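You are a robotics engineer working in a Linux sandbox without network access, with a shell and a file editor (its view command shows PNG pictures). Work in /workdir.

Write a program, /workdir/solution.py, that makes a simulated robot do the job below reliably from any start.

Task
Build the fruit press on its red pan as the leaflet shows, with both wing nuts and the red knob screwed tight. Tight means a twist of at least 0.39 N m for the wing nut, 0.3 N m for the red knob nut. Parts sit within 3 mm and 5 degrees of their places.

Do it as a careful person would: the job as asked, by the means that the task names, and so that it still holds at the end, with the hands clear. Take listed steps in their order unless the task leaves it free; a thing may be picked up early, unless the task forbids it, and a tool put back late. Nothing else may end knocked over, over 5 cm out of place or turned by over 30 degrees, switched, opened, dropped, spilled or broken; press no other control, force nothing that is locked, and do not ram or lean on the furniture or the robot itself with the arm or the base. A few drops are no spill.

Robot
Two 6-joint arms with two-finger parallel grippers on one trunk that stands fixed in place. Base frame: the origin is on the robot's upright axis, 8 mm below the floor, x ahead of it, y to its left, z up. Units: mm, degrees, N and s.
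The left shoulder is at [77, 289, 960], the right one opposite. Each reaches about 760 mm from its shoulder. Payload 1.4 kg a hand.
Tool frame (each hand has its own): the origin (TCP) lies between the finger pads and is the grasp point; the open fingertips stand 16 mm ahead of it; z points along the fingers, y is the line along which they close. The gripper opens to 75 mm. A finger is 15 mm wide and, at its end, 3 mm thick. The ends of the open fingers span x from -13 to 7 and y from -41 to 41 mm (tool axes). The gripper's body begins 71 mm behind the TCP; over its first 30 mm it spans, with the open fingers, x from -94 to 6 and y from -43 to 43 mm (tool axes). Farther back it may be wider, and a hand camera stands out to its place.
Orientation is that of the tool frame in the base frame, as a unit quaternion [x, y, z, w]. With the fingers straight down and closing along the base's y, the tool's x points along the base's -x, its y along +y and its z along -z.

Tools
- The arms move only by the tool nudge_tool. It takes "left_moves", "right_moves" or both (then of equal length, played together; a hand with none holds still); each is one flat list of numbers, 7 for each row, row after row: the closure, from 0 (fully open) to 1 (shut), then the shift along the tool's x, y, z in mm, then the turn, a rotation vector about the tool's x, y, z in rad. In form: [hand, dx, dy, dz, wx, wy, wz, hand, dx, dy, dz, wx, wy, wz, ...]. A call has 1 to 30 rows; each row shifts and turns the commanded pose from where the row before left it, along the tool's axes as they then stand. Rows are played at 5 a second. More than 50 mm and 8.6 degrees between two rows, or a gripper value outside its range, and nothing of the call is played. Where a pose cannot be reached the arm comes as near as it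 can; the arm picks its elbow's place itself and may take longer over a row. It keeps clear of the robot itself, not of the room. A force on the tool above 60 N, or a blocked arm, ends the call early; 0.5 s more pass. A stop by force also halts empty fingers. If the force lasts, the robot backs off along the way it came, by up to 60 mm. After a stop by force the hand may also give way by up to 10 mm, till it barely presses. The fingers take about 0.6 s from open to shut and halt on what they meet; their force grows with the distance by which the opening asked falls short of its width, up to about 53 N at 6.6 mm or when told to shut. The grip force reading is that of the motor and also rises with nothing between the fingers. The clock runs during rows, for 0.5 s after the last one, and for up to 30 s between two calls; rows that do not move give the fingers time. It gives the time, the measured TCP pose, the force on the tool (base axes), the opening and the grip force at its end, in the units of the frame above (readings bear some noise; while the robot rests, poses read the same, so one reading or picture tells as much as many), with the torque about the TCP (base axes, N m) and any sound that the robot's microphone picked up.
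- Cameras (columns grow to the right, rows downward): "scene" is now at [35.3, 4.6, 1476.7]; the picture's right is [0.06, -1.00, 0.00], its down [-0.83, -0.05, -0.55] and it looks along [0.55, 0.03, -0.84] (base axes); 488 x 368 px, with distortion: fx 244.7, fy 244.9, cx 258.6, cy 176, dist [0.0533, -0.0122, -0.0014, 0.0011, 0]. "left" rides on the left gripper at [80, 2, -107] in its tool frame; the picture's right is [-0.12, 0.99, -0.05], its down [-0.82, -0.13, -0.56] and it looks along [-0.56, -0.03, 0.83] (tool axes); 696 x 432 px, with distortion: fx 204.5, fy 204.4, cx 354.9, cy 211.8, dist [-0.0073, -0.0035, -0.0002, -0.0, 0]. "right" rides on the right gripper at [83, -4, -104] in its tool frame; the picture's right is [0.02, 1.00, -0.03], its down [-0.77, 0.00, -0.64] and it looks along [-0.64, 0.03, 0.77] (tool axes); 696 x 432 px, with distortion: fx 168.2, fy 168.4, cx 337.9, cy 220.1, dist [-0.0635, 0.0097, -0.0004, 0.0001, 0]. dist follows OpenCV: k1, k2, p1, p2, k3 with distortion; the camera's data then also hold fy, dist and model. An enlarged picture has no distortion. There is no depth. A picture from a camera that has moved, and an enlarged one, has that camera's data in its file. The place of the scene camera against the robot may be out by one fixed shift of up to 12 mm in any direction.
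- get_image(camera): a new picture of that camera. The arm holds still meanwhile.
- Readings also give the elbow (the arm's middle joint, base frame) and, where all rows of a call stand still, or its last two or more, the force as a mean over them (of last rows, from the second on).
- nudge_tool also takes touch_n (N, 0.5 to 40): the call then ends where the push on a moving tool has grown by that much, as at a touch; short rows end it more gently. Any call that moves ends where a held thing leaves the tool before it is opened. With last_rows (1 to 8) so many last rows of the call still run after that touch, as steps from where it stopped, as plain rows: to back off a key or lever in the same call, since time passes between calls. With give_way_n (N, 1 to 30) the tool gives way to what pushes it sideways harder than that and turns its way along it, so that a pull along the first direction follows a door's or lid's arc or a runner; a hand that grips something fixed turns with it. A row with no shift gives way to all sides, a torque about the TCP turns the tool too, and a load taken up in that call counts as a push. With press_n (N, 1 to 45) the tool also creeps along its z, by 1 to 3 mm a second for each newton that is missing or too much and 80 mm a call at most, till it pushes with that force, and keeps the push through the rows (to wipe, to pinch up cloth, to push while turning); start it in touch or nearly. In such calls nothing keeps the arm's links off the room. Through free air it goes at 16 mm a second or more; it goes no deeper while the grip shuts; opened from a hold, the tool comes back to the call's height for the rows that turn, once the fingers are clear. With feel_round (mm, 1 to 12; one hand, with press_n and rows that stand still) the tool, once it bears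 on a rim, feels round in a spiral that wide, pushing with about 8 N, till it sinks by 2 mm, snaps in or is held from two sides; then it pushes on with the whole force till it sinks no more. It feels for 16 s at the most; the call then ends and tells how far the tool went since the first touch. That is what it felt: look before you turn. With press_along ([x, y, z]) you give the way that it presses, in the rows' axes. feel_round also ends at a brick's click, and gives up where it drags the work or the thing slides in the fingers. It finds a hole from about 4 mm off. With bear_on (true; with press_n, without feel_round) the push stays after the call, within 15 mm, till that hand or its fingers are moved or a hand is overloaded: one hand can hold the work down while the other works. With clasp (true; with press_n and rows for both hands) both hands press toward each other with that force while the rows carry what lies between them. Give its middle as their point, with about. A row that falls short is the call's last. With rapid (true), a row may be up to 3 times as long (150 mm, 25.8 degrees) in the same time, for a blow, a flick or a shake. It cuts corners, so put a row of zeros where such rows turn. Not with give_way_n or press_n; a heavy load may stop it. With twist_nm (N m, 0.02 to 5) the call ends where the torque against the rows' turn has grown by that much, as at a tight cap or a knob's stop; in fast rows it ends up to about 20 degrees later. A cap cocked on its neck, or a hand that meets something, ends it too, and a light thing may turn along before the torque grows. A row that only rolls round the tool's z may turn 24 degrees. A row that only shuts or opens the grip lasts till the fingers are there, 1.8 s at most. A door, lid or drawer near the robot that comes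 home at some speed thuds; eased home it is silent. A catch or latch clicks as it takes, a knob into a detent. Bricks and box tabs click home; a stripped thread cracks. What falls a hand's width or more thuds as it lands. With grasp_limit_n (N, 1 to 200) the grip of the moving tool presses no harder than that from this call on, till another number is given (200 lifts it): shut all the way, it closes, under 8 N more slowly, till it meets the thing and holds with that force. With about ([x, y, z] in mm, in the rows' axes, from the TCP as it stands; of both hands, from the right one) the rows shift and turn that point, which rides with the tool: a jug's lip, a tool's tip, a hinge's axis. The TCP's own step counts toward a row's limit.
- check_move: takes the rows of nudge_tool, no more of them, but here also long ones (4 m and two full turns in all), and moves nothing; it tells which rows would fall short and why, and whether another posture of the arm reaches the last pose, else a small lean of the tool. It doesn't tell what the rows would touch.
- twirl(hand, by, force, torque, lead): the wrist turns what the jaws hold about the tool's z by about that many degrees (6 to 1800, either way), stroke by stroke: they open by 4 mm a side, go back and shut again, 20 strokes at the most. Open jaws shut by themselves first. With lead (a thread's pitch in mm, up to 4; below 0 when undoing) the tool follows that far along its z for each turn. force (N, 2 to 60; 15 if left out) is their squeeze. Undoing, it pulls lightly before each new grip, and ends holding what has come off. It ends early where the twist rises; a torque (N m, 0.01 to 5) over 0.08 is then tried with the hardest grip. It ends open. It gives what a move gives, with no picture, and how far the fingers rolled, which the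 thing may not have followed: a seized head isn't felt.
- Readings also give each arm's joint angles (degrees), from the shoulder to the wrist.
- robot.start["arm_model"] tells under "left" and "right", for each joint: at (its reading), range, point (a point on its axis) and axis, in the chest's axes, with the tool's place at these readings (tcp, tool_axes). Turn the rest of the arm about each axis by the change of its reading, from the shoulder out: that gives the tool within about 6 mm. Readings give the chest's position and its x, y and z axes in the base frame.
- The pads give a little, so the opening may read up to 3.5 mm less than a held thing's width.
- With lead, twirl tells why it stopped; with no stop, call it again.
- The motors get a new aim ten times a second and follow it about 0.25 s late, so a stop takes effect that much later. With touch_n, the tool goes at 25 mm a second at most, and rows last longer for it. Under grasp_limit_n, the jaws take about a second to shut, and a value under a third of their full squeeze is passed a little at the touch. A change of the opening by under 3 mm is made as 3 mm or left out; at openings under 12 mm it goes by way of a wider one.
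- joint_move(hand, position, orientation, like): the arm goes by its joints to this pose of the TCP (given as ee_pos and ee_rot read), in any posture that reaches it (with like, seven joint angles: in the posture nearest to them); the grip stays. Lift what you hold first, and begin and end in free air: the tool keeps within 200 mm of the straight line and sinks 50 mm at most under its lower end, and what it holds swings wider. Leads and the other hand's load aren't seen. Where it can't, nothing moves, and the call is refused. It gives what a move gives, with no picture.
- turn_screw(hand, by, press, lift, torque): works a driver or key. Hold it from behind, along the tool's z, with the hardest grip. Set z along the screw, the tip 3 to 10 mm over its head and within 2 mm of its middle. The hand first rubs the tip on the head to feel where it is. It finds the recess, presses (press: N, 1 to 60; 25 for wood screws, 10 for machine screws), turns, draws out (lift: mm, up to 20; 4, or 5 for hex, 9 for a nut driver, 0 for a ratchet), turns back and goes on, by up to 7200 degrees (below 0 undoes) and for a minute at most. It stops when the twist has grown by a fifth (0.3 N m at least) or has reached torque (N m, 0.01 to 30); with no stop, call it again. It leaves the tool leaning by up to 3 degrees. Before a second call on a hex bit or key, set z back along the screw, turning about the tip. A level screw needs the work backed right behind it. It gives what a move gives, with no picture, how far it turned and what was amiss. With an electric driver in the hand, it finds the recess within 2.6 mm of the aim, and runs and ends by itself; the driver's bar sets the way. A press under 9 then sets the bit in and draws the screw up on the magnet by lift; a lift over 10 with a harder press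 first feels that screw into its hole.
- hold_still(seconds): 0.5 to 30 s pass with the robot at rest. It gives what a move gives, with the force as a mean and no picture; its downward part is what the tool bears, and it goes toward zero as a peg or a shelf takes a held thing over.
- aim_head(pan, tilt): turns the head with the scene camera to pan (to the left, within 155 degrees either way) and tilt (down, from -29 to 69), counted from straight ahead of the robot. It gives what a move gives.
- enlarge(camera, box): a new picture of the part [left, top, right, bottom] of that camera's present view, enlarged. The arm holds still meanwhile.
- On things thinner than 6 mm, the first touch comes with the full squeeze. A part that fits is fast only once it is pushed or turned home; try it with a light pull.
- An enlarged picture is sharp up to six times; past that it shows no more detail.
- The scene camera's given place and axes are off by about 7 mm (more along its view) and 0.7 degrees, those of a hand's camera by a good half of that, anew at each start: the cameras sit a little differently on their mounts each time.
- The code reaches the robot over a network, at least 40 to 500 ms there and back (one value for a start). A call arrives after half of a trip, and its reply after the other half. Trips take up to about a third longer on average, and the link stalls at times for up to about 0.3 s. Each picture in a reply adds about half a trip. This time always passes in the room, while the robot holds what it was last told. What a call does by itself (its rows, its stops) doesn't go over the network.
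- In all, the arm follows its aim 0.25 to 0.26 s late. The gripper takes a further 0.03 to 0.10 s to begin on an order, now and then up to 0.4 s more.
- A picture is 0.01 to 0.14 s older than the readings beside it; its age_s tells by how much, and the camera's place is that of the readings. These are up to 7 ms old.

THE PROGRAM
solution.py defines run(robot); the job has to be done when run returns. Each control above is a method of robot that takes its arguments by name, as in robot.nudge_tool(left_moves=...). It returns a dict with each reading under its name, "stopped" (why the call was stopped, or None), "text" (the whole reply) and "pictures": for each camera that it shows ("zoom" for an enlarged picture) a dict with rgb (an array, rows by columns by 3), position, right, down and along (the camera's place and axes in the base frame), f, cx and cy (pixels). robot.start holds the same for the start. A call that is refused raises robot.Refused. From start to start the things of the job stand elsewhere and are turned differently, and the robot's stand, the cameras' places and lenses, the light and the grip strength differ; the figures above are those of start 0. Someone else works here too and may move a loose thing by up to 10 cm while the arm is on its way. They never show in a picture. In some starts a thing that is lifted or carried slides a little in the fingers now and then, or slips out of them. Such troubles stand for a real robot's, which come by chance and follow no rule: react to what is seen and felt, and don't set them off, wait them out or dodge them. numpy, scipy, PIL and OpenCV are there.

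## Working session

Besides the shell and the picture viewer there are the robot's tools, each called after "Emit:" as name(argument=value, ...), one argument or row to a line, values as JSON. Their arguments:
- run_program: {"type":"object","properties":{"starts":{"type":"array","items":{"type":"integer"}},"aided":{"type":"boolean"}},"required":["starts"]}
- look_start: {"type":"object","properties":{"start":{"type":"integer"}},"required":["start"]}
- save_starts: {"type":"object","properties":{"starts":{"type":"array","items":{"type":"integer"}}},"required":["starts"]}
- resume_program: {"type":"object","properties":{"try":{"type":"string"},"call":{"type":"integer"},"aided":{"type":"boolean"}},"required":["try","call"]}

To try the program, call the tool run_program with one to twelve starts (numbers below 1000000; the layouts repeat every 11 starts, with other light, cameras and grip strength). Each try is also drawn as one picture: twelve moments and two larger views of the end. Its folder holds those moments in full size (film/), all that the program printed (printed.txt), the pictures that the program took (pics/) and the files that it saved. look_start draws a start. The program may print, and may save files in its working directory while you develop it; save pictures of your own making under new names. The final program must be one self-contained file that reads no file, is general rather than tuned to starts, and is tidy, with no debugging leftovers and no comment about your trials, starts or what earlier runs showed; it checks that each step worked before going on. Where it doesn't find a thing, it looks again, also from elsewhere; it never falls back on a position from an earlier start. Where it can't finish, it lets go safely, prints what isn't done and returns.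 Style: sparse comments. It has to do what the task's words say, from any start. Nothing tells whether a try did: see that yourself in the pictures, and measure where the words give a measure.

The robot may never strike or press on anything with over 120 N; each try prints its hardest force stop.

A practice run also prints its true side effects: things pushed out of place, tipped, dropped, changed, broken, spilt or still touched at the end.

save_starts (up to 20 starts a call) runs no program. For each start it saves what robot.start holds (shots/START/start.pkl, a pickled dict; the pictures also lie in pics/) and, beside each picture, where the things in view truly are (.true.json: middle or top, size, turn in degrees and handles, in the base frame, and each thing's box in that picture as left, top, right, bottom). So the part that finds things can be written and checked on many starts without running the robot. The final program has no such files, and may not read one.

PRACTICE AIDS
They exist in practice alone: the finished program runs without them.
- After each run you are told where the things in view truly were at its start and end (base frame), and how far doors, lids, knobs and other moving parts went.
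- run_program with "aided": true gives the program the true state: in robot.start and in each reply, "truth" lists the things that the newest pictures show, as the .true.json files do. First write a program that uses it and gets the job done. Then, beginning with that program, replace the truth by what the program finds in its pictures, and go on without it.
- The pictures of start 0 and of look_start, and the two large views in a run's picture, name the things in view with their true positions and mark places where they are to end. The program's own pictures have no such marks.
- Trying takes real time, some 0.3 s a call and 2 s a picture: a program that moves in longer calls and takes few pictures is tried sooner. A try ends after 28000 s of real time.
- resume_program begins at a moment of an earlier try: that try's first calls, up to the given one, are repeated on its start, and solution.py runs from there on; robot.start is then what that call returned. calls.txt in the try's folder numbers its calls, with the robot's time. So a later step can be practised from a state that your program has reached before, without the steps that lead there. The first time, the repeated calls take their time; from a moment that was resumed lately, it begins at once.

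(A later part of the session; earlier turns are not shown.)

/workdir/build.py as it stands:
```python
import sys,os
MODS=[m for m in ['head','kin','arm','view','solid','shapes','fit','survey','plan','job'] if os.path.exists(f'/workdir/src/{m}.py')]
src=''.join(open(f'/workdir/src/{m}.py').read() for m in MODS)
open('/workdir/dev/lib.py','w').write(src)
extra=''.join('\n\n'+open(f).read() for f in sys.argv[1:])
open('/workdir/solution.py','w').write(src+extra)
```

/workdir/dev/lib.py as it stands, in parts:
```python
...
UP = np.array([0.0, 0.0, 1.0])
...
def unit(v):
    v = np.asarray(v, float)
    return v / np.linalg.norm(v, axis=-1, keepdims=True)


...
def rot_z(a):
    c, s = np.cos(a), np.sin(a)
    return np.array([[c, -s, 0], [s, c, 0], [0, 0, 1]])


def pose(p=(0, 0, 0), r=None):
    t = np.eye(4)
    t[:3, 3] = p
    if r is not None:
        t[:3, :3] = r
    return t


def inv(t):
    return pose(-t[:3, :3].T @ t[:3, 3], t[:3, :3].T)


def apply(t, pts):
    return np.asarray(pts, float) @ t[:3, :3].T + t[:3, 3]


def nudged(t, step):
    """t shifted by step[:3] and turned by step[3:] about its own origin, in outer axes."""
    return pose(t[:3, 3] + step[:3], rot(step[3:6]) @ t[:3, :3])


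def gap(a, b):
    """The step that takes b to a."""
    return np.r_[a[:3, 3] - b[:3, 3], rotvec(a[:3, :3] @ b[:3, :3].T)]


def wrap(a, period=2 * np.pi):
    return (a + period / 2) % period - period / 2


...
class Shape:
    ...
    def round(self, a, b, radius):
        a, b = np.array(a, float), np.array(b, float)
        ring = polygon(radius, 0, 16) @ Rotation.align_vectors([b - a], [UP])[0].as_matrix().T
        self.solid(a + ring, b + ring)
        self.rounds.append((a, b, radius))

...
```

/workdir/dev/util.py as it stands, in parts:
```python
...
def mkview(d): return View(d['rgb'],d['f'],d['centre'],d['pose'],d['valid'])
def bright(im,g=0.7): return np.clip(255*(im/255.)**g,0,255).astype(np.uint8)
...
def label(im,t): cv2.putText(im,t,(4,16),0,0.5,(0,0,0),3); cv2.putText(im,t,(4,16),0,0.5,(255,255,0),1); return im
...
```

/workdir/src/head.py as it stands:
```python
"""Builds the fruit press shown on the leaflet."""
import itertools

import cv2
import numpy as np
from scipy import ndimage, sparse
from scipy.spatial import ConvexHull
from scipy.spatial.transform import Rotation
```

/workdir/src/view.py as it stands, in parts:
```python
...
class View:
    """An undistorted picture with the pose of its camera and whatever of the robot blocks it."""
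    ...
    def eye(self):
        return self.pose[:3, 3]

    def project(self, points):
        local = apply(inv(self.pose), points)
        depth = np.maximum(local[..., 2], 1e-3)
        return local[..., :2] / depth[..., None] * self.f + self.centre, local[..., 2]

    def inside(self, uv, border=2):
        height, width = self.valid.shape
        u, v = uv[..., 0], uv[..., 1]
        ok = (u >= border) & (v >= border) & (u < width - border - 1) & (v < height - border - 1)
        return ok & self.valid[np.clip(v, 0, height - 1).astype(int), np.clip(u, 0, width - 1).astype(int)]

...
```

```bash
cd /workdir; cat > tmp/g.py <<'E'
import sys,json; sys.path.insert(0,'/workdir/dev')
from util import *
def table_plane(cloud):
    near = cloud[(np.abs(cloud - [550, 0, 745]) < [420, 600, 45]).all(axis=1)]
    basis = np.c_[np.ones(len(near)), near[:, :2] - [500, 0]]
    picks = np.random.default_rng(0).integers(len(near), size=(3000, 3))
    planes = np.linalg.solve(basis[picks] + 1e-6 * np.eye(3), near[picks, 2:])[..., 0]
    planes = planes[np.abs(planes[:, 1:]).max(axis=1) < 0.04]
    above = near[:, 2] - planes @ basis.T
    plane = planes[(np.exp(-above ** 2 / 2).sum(axis=1) - (above < -3).sum(axis=1)).argmax()]
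    for _ in range(5):
        weight = np.exp(-(near[:, 2] - basis @ plane) ** 2 / 2)
        plane = np.linalg.lstsq(basis * weight[:, None], near[:, 2] * weight, rcond=None)[0]
    return plane,near[:,2]-basis@plane
for s in range(11):
    D=pickle.load(open(f'/workdir/runs/009_start{s}/data.pkl','rb')); p,r=table_plane(D['cloud'])
    print(s,p[0].round(1),np.degrees(p[1:]),len(r),np.histogram(r,[-9,-3,-1.5,-.5,.5,1.5,3,4.5,6,9,15])[0],[t['foot_top_z'] for t in D['start']['truth'] if t['name']=='press pan'],D['views'][0]['v']['f'],D['views'][11]['v']['f'])
E
python3 tmp/g.py
```

```text
0 741.5 [0.23 1.58] 194 [ 5  2  2 12  0  8  5  3 11 40] [[748.0, 929.0]] 204.5 168.2
1 748.8 [-2.09  0.64] 132 [ 1  1  0  6  1  2  5  3  9 22] [[749.0, 937.0]] 164.2 201.9
2 728.4 [-0.42 -1.13] 239 [ 3  2  2  7  3  5  5  4 12 19] [[732.0, 916.0]] 207.3 184.6
3 725.7 [-2.3  -1.86] 224 [ 8  4  4 11  4  8  5  6  9 24] [[732.0, 926.0]] 217.9 282.3
4 743.1 [-0.32 -0.27] 176 [ 6  2  3  6  2  2  6  4 12 26] [[750.0, 933.0]] 198.0 154.7
5 727.1 [-0.61  0.08] 246 [ 3  1  3  6  3  4  3  5 15 38] [[731.0, 921.0]] 164.8 162.5
6 742.9 [-0.93 -0.36] 196 [ 1  1  4  7  2  2  5  4 14 16] [[744.0, 936.0]] 235.3 179.4
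7 749.4 [-0.17 -1.28] 176 [ 7  6  2 13  4  3  5  5 20 20] [[743.0, 927.0]] 185.5 252.4
8 744.0 [-0.54  0.7 ] 205 [ 3  4  1  8  4  2  3  2 16 42] [[748.0, 937.0]] 219.8 177.7
9 754.3 [-0.83  0.53] 121 [ 1  0  5  6  3  4  2  4 11 23] [[749.0, 929.0]] 181.7 175.6
10 750.7 [-0.52 -0.69] 159 [ 3  1  1  7  1  4  3  6 16 26] [[749.0, 931.0]] 321.8 319.8
```

```bash
cd /workdir && cat > src/solid.py <<'E'


def polygon(radius, z, sides=24, at=(0, 0), phase=0.0):
    a = phase + np.arange(sides) * 2 * np.pi / sides
    return np.c_[at[0] + radius * np.cos(a), at[1] + radius * np.sin(a), np.full(sides, float(z))]


def octagon(apothem, z):
    return polygon(apothem / np.cos(np.pi / 8), z, 8, phase=np.pi / 8)


def oblong(x0, x1, y0, y1, z):
    return np.array([[x0, y0, z], [x1, y0, z], [x1, y1, z], [x0, y1, z]], float)


def square(half, z):
    return oblong(-half, half, -half, half, z)


def turned(points, angle):
    return np.asarray(points, float) @ rot_z(angle).T


def between(a, b, count):
    return a + np.outer((np.arange(count) + 0.5) / count, b - a)


class Solid:
    """A convex body given by its corners."""

    def __init__(self, *corners):
        self.corners = np.vstack(corners)
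        hull = ConvexHull(self.corners)
        self.faces = self.corners[hull.simplices]
        self.planes = hull.equations[np.unique(hull.equations.round(4), axis=0, return_index=True)[1]]
        self.middle = (self.corners.min(axis=0) + self.corners.max(axis=0)) / 2
        self.radius = np.linalg.norm(self.corners - self.middle, axis=1).max()

    def distance(self, points):
        return (points @ self.planes[:, :3].T + self.planes[:, 3]).max(axis=-1)

    def hides(self, points, eye, grow):
        rays = eye - points
        rate = rays @ self.planes[:, :3].T
        cross = (grow - points @ self.planes[:, :3].T - self.planes[:, 3]) / np.where(rate == 0, 1e-9, rate)
        return np.where(rate < 0, cross, 0).max(axis=1).clip(0) < np.where(rate >= 0, cross, 1).min(axis=1).clip(None, 1)

    def skin(self, step):
        """Points on the surface, about step apart."""
        points = [self.corners]
        for a, b, c in self.faces:
            count = int(1.5 * max(np.linalg.norm(b - a), np.linalg.norm(c - a), np.linalg.norm(c - b)) / step) + 1
            i, j = np.triu_indices(count + 1)
            points.append(a + np.outer(i / count, b - a) + np.outer(1 - j / count, c - a))
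        points = np.vstack(points)
        return points[np.unique(np.round(points / step), axis=0, return_index=True)[1]]


class Shape:
    """Convex solids, and the lines and round outlines by which a part is seen."""

    def __init__(self, step=3.0):
        self.step = step
        self.solids, self.rounds = [], []
        self.points, self.tangents = np.zeros((0, 3)), np.zeros((0, 3))

    def solid(self, *corners):
        self.solids.append(Solid(*corners))

    def mark(self, points, tangents):
        self.points = np.vstack([self.points, points])
        self.tangents = np.vstack([self.tangents, np.broadcast_to(tangents, points.shape)])

    def lines(self, starts, ends):
        for a, b in zip(starts, ends):
            self.mark(between(a, b, max(1, int(np.linalg.norm(b - a) / self.step))), unit(b - a))

    def loops(self, *loops):
        for corners in loops:
            self.lines(corners, np.roll(corners, -1, axis=0))

    def circle(self, radius, z, at=(0, 0)):
        count = max(20, int(2 * np.pi * radius / self.step))
        self.mark(polygon(radius, z, count, at), polygon(1, 0, count, phase=np.pi / 2))

    def prism(self, bottom, top):
        self.solid(bottom, top)
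        self.loops(bottom, top)
        self.lines(bottom, top)

    def round(self, a, b, radius):
        a, b = np.array(a, float), np.array(b, float)
        ring = polygon(radius, 0, 16) @ Rotation.align_vectors([b - a], [UP])[0].as_matrix().T
        self.solid(a + ring, b + ring)
        self.rounds.append((a, b, radius))

    def post(self, radius, z0, z1, at=(0, 0), bore=0):
        self.round([*at, z0], [*at, z1], radius)
        self.circle(radius, z0, at)
        self.circle(radius, z1, at)
        if bore:
            self.circle(bore, z1 - 0.3, at)

    def scaled(self, size):
        shape = Shape(self.step)
        shape.solids = [Solid(solid.corners * size) for solid in self.solids]
        shape.rounds = [(a * size, b * size, radius * size) for a, b, radius in self.rounds]
        shape.mark(self.points * size, self.tangents)
        return shape

    @functools.cached_property
    def corners(self):
        return np.vstack([solid.corners for solid in self.solids])

    @functools.cached_property
    def skin(self):
        return np.vstack([solid.skin(5) for solid in self.solids])

    @functools.cached_property
    def balls(self):
        return np.array([solid.middle for solid in self.solids]), np.array([solid.radius for solid in self.solids])

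    def outline(self, eye):
        """Points and directions of all lines, with those that round surfaces show to the eye."""
        points, tangents = [self.points], [self.tangents]
        for a, b, radius in self.rounds:
            axis, count = unit(b - a), max(2, int(np.linalg.norm(b - a) / self.step))
            facing = eye - a - (eye - a) @ axis * axis
            lean = min(radius / np.linalg.norm(facing), 0.99)
            facing = unit(facing)
            aside = np.sqrt(1 - lean ** 2) * np.cross(axis, facing)
            points += [between(a, b, count) + radius * (lean * facing + side * aside) for side in (-1, 1)]
            tangents.append(np.tile(axis, (2 * count, 1)))
        return np.vstack(points), np.vstack(tangents)

    def hides(self, points, eye, grow):
        middles, radii = self.balls
        rays = unit(points - eye)
        along = (middles - eye) @ rays.T
        close = ((middles - eye) ** 2).sum(axis=1)[:, None] - along ** 2 < (radii[:, None] + abs(grow)) ** 2
        hidden = np.zeros(len(points), bool)
        for k in np.flatnonzero(close.any(axis=1)):
            hidden[close[k]] |= self.solids[k].hides(points[close[k]], eye, grow)
        return hidden
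E
cat > src/shapes.py <<'E'


ROD, ROD_TOP, PAN_FLOOR, TRAY = 88.55, 164.0, 17.0, 5.2


def pan_shape():
    def rim(inset, z):
        arc = polygon(51 - inset, z, 24)[:7] + [65.2, 26.2, 0]
        return np.vstack([arc, arc[::-1] * [-1, 1, 1], arc * [-1, -1, 1], arc[::-1] * [1, -1, 1]])

    shape = Shape(4)
    shape.solid(rim(0, -PAN_FLOOR), rim(0, 0))
    shape.loops(rim(0, 10.5), rim(0, -7))
    edges = [rim(0, 0), rim(0, 10.5), rim(3.3, 10.5), rim(6, 0)]
    corners = [0, 3, 6, 7, 10, 13, 14, 17, 20, 21, 24, 27]
    for a, b in zip(corners, np.roll(corners, 1)):
        shape.solid(*[edge[[a, b]] for edge in edges])
    for x in (-ROD, ROD):
        shape.round([x, 0, 0], [x, 0, ROD_TOP], 4.6)
        for radius, z in (4.6, 0), (4.6, 146), (3.7, ROD_TOP):
            shape.circle(radius, z, (x, 0))
    return shape


def add_eyes(shape, radius, height, neck, root):
    for side in (-1, 1):
        shape.post(radius, 0, height, (side * ROD, 0), 5.2)
        low, high = [oblong(side * root, side * (ROD - np.sqrt(radius ** 2 - neck ** 2)), -neck, neck, z) for z in (0, height)]
        shape.solid(low, high)
        shape.lines([*low[::2], *high[::2]], [*low[1::2], *high[1::2]])


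def band_shape(inner, outer, eye_height, pockets):
    shape = Shape()
    edges = [octagon(apothem, z) for apothem in (inner, outer) for z in (0, 16.3)]
    shape.loops(*edges)
    shape.lines([*edges[0], *edges[2]], [*edges[1], *edges[3]])
    for k in range(8):
        shape.solid(*[edge[[k - 1, k]] for edge in edges])
        if pockets:
            shape.loops(turned(oblong(46, 58.4, -16.5, 16.5, 16.3), k * np.pi / 4))
    add_eyes(shape, 11.1, eye_height, 6.3, outer)
    return shape


def stave_shape():
    shape = Shape()
    low, high = [oblong(-15.8, 15.8, -5.5, 5.5, z) for z in (2.7, 90.4)]
    foot, top = [oblong(-14, 14, -3.8, 3.8, z) for z in (0, 93.1)]
    shape.solid(foot, low, high, top)
    shape.loops(low, high, top)
    shape.lines(low, high)
    return shape


def turned_shape(step, *posts, bore=0):
    shape = Shape(step)
    for post in posts:
        shape.post(*post, bore=bore)
    return shape


def beam_shape():
    shape = turned_shape(3, (15.7, 0, 21.5), (11.1, 64.4, 68.3))
    add_eyes(shape, 12, 14, 9.8, 12.3)
    shape.round([0, 0, 21.5], [0, 0, 64.4], 7.2)
    shape.prism(square(5.6, 68.3), square(5.25, 81))
    shape.round([0, 0, 81], [0, 0, 92], 3.5)
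    shape.circle(2.9, 92)
    return shape


def nut_shape():
    shape = turned_shape(1.5, (9.4, 0, 12.1), bore=4.9)
    wing = np.array([[9, 0, 3.2], [19.2, 0, 10.2], [21, 0, 22], [13, 0, 22], [9, 0, 12.4]])
    for angle in (0, np.pi):
        shape.prism(turned(wing - [0, 2.05, 0], angle), turned(wing + [0, 2.05, 0], angle))
    return shape


def handle_shape():
    shape = Shape(2)
    shape.prism(square(11.9, 0), square(11.9, 12.4))
    shape.loops(square(6.6, 12.4))
    for way in polygon(1, 0, 4):
        shape.round(11.9 * way + 7.2 * UP, 37 * way + 7.2 * UP, 4.1)
        shape.post(7.25, 3.6, 11, 43.8 * way[:2])
        shape.solid(polygon(7.25, 11, 12, 43.8 * way), polygon(3.7, 14.6, 12, 43.8 * way))
        shape.circle(3.7, 14.6, 43.8 * way[:2])
    return shape


SHAPES = {
    "pan": pan_shape(),
    "ring": band_shape(43.4, 61, 10.3, True),
    "hoop": band_shape(59.2, 61.9, 16, False),
    "stave": stave_shape(),
    "long sleeve": turned_shape(2, (8.75, 0, 60.4), bore=5.15),
    "short sleeve": turned_shape(2, (8.75, 0, 41.5), bore=5.15),
    "plate": turned_shape(3, (42.1, 0, 13.2), (18.5, 15, 18.7), (10.2, 19, 122.6)),
    "beam": beam_shape(),
    "nut": nut_shape(),
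    "handle": handle_shape(),
    "knob": turned_shape(1.5, (8, 0, 7), (15, 7, 18.2)),
}
SYMMETRY = {"pan": 2, "ring": 2, "hoop": 2, "stave": 2, "beam": 2, "nut": 2, "handle": 4}


def finger_shape():
    """The finger on the tool's +y side with the jaws shut."""
    shape = Shape()
    cuts = [np.array([[back, inner, z], [5.5, inner, z], [5.5, front, z], [max(back, -12), front, z], [back, rear, z]])
            for z, back, inner, front, rear in [(15.5, -7, 0, 3, 3), (0, -20.5, 0, 5, 4), (-12, -31, 0, 9, 5),
                                                (-35, -54, 1, 20, 8), (-46, -72, 2, 27, 12), (-52, -98, 2, 30, 20),
                                                (-70, -98, 2, 30, 20)]]
    for a, b in zip(cuts, cuts[1:]):
        shape.solid(a, b)
    return shape


def palm_shape(camera):
    shape = Shape()
    shape.solid(oblong(-95, 6, -44, 44, -65), oblong(-95, 6, -44, 44, -90))
    shape.solid(oblong(-95, -70, -17, 17, -90), oblong(-95, -70, -17, 17, -112))
    shape.round([-44, 0, -90], [-44, 0, -180], 30)
    x, y, z = camera
    shape.solid(*[oblong(x - 14, x + 18, y - 14, y + 14, z + dz) for dz in (4, -30)])
    shape.solid(*[oblong(-20, x, min(y, 0) - 12, max(y, 0) + 12, z + dz) for dz in (-10, -24)])
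    return shape


FINGER = finger_shape()
MIRROR = np.diag([1.0, -1, 1, 1])


def jaws(tool, width):
    return [(FINGER, tool @ side @ pose([0, width / 2, 0])) for side in (np.eye(4), MIRROR)]
E
cat > src/fit.py <<'E'


EDGE = 7.0
BINS = 12


def contrast(gx, gy, nx, ny):
    across, along = gx * nx + gy * ny, gy * nx - gx * ny
    return np.maximum(np.sqrt((across ** 2).sum(axis=-1)) - np.sqrt((along ** 2).sum(axis=-1)), 0)


class Edges:
    """The edges of a view, shrunk by half octaves."""

    def __init__(self, view, level):
        shrink = 2 ** (-level / 2)
        rgb = cv2.GaussianBlur(view.rgb, (0, 0), 0.4 / shrink) if level else view.rgb
        size = tuple(int(n * shrink) for n in rgb.shape[1::-1])
        rgb = cv2.warpAffine(rgb, np.eye(2, 3) * shrink, size)
        valid = cv2.warpAffine(view.valid.astype(np.uint8), np.eye(2, 3) * shrink, size, flags=cv2.INTER_NEAREST)
        self.view = View(rgb, view.f * shrink, view.centre * shrink, view.pose, valid > 0)
        tone = cv2.GaussianBlur(np.sqrt(rgb.astype(np.float32) + 6) * 22, (0, 0), 0.8)
        self.slopes = [cv2.Scharr(tone, -1, dx, 1 - dx, scale=0.06) for dx in (1, 0)]

    @staticmethod
    def of(view, point, per_mm):
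        """The edges at a scale that shows the point with no more than about per_mm pixels a millimetre."""
        level = int(np.clip(round(2 * np.log2(view.f / max(view.project(point)[1], 30) / per_mm)), 0, 8))
        if level not in view.cache:
            view.cache[level] = Edges(view, level)
        view.cache[level].view.pose = view.pose
        return view.cache[level]

    def normals(self, points, tangents):
        uv = self.view.project(points)[0]
        way = self.view.project(points + 0.1 * tangents)[0] - uv
        return uv, unit(way[:, ::-1] * [1, -1] + 1e-9)

    def nearest(self, uv, normal, width):
        """Offset along each normal to the likeliest edge within about width pixels, and how clear that edge is."""
        offsets = np.arange(-int(4.4 * width) - 2, int(4.4 * width) + 3) / 2
        spots = uv[:, None] + offsets[:, None] * normal[:, None]
        side = (normal[:, ::-1] * [1.2, -1.2])[:, None]
        gx, gy = [sum(cv2.remap(g, (spots + k * side).astype(np.float32), None, cv2.INTER_LINEAR) for k in (-1, 0, 1)) / 3
                  for g in self.slopes]
        size = contrast(gx, gy, normal[:, 0, None, None], normal[:, 1, None, None])
        size = ndimage.convolve1d(size, [0.25, 0.5, 0.25], axis=1)
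        before, here, after = size[:, :-2], size[:, 1:-1], size[:, 2:]
        peak = (here > before) & (here >= after)
        places = offsets[1:-1] + peak * (before - after) / np.minimum(before + after - 2 * here, -1e-6) / 4
        clear = peak * here ** 2 / (here ** 2 + EDGE ** 2)
        best = np.arange(len(uv)), (clear * here ** 0.3 * np.exp(-0.5 * (places / width) ** 2)).argmax(axis=1)
        return places[best], clear[best]

    @functools.cached_property
    def evidence(self):
        """For each direction, how much more of an edge lies at each pixel than around it."""
        gx, gy = self.slopes
        xx, xy, yy = [cv2.GaussianBlur((a * b).sum(axis=2), (0, 0), 0.7) for a, b in ((gx, gx), (gx, gy), (gy, gy))]
        angle, size = np.arctan2(2 * xy, xx - yy) / 2, np.hypot(2 * xy, xx - yy)
        v, u = np.indices(size.shape, np.float32)
        clear = size / (size + EDGE ** 2) * ndimage.binary_erosion(self.view.valid, iterations=3)
        for k in (-1, 1):
            clear *= size >= cv2.remap(size, u + k * np.cos(angle), v + k * np.sin(angle), cv2.INTER_LINEAR)
        maps = []
        for k in range(BINS):
            own = (clear * np.clip(1.7 - np.abs(wrap(angle - k * np.pi / BINS, np.pi)) * BINS / np.pi, 0, 1)).astype(np.float32)
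            near = np.minimum(3 * cv2.GaussianBlur(own, (0, 0), 1.2), 1)
            maps.append(np.uint8(120 * (near - cv2.blur(near, (17, 17)) + 1) + 0.5))
        return maps


def visible(shape, place, view, blocks=()):
    """The points and directions of the shape's lines that the view shows, and their share of those facing it."""
    eye = apply(inv(place), view.eye)
    points, tangents = shape.outline(eye)
    facing = ~shape.hides(points, eye, -0.35)
    points, tangents = apply(place, points[facing]), tangents[facing] @ place[:3, :3].T
    uv, depth = view.project(points)
    seen = view.inside(uv, 4) & (depth > 25)
    for other, at in [*view.blocks, *blocks]:
        if seen.any():
            back = np.linalg.inv(at)
            seen[seen] = ~other.hides(apply(back, points[seen]), apply(back, view.eye), -0.2)
    return points[seen], tangents[seen], seen.mean() if len(seen) else 0.0


def scan(shape, places, views, cell, count=0, axes=np.eye(3)[:2], blocks=(), most=80):
    """How well the shape's lines meet edges, for each place shifted by up to count cells along both axes."""
    size = 2 * count + 1
    total = np.zeros((len(places), size, size), np.float32)
    for view in views:
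        edges = Edges.of(view, places[0][:3, 3], 1.7 / cell)
        small = edges.view
        lens = np.array([[small.f, 0, small.centre[0]], [0, small.f, small.centre[1]], [0, 0, 1]]) @ view.pose[:3, :3].T
        warp = np.c_[lens @ axes.T * cell, np.zeros(3)]
        for sheet, place in zip(total, places):
            points, tangents, share = visible(shape, place, view, blocks)
            pick = np.unique(np.linspace(0, len(points) - 1, min(len(points), most)).astype(int))
            normal = edges.normals(points[pick], tangents[pick])[1]
            bins = np.round(np.arctan2(normal[:, 1], normal[:, 0]) * BINS / np.pi).astype(int) % BINS
            votes = np.zeros((size, size), np.float32)
            for corner, k in zip((points[pick] - view.eye - count * cell * axes.sum(axis=0)) @ lens.T, bins):
                warp[:, 2] = corner
                votes += cv2.warpPerspective(edges.evidence[k], warp, (size, size), borderValue=120,
                                             flags=cv2.INTER_LINEAR | cv2.WARP_INVERSE_MAP)
            if len(pick):
                sheet += (votes / len(pick) / 120 - 1) * share
    return total / len(views)


def peaks(scores, places, cell, number, axes=np.eye(3)[:2]):
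    """The best separate maxima of a scan, as scores and places."""
    best, count = scores.max(axis=0), scores.shape[1] // 2
    rows, columns = np.nonzero(best == ndimage.maximum_filter(best, 5))
    order = np.argsort(-best[rows, columns])[:number]
    return [(best[j, i], nudged(places[scores[:, j, i].argmax()], np.r_[(np.array([i, j]) - count) * cell @ axes, 0, 0, 0]))
            for j, i in zip(rows[order], columns[order])]


class Fit(NamedTuple):
    pose: np.ndarray
    quality: float
    seen: float
    size: float


def refine(shape, place, views, spread, blocks=(), widths=(2, 1.2, 0.7, 0.4), frame=None, prior=None):
    """Fits the shape's lines to the views' edges. Spread is how far the place may stray from the prior,
    as shifts and turns in the frame's axes; a seventh number lets the size change too."""
    prior = place if prior is None else prior
    frame = pose(place[:3, 3]) if frame is None else frame
    firm = np.r_[spread, 1e-6][:7] ** -2.0
    to_frame = np.kron(np.eye(2), frame[:3, :3].T)
    size, quality, seen = 1.0, 0.0, 0.0
    for width in widths:
        sights = []
        for view in views:
            points, tangents, share = visible(shape, place, view, blocks)
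            if len(points) >= 8:
                sights.append((Edges.of(view, points.mean(axis=0), 2.5 / width), apply(inv(place), points),
                               tangents @ place[:3, :3], share))
        for _ in range(3):
            stray = np.r_[to_frame @ gap(place @ inv(prior) @ frame, frame), size - 1]
            lhs, rhs, marks = np.diag(firm), -firm * stray, []
            for edges, points, tangents, share in sights:
                points, view = apply(place, points * size), edges.view
                uv, normal = edges.normals(points, tangents @ place[:3, :3].T)
                per_mm = view.f / view.project(points)[1]
                reach = max(1.2, width * np.median(per_mm))
                offset, clear = edges.nearest(uv, normal, reach)
                push = np.c_[normal, -((uv - view.centre) * normal).sum(axis=1) / view.f] @ view.pose[:3, :3].T * per_mm[:, None]
                slope = np.c_[np.c_[push, np.cross(points - frame[:3, 3], push)] @ to_frame.T,
                              ((points - place[:3, 3]) * push).sum(axis=1)]
                weight = clear / (1 + (offset / (0.6 * reach)) ** 2) / (0.6 * reach) ** 2 * min(1, 150 / len(points))
                lhs += slope.T @ (slope * weight[:, None])
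                rhs += slope.T @ (weight * offset)
                marks.append([share * np.mean(clear * np.exp(-0.5 * (offset / max(0.8, 0.5 * reach)) ** 2)), share])
            step = np.linalg.solve(lhs, rhs)
            place = frame @ nudged(np.eye(4), step[:6]) @ inv(frame) @ place
            size += step[6]
            if marks:
                quality, seen = np.sum(marks, axis=0)
                quality /= seen
    return Fit(place, quality, seen, size)
E
python3 - <<'E'
s=open('/workdir/src/head.py').read()
s=s.replace("import itertools\n","import functools\nimport itertools\nfrom typing import NamedTuple\n")
open('/workdir/src/head.py','w').write(s)
E
python3 build.py
cat >> dev/util.py <<'E'
def load(s):
    D=pickle.load(open(f'/workdir/runs/009_start{s}/data.pkl','rb')); views=[]
    for d in D['views']:
        v=mkview(d['v']); a=D['state']['arms'][d['h']]; T=v.pose@inv(a['mount']); v.blocks=jaws(T,75)+[(palm_shape([0,0,-300]),T)]; views.append(v)
    return D,mkview(D['scene']),views
def overlay(v,things,blocks=(),crop=None,size=None,col=(0,255,255)):
    im=bright(v.rgb,.8); U=[v.project(visible(s,T,v,[b for b in list(things)+list(blocks) if b[1] is not T])[0])[0] for s,T in things]; uv=np.vstack(U); lo=np.zeros(2,int); k=1
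    if crop and len(uv): lo=np.maximum(uv.min(0)-crop,0).astype(int); hi=(uv.max(0)+crop).astype(int); im=im[lo[1]:hi[1],lo[0]:hi[0]]
    if size: k=size/max(im.shape[:2]); im=cv2.resize(im,None,fx=k,fy=k,interpolation=cv2.INTER_CUBIC if k>1 else cv2.INTER_AREA)
    im=np.ascontiguousarray(im)
    for q in ((uv-lo+.5)*k-.5): cv2.circle(im,tuple((q*16).astype(int)),13,col,-1,cv2.LINE_AA,4)
    return im
E
cat > tmp/g.py <<'E'
import sys; sys.path.insert(0,'/workdir/dev')
from util import *
ims=[]
for s in (0,1,3,7,10):
    D,sv,views=load(s)
    for i,h in((0,'left'),(11,'right')):
        m=D['state']['arms'][h]['mount']; rgb=np.median([v.rgb for v in views[i:i+11]],axis=0).astype(np.uint8); v=View(rgb,views[i].f,views[i].centre,m)
        c=v.project(np.array([-10,0,-25.]))[0].astype(int); r=int(v.f*.75); lo=c-[r,int(r*.55)]; k=225/r
        im=cv2.warpAffine(bright(rgb,.55),np.c_[np.eye(2)*k,-lo*k],(450,330),flags=cv2.INTER_CUBIC)
        for sh,T in jaws(np.eye(4),75):
            for so in sh.solids:
                uv=(v.project(apply(T,so.corners))[0]-lo)*k; cv2.polylines(im,[(cv2.convexHull(uv.astype(np.float32))*16).astype(int)],True,(0,255,0),1,cv2.LINE_AA,4)
        ims.append(label(im,f'{s} {h} {m[:3,3].round(1)}'))
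sheet(ims,4)
E
python3 tmp/g.py
```

```text
(no output)
```

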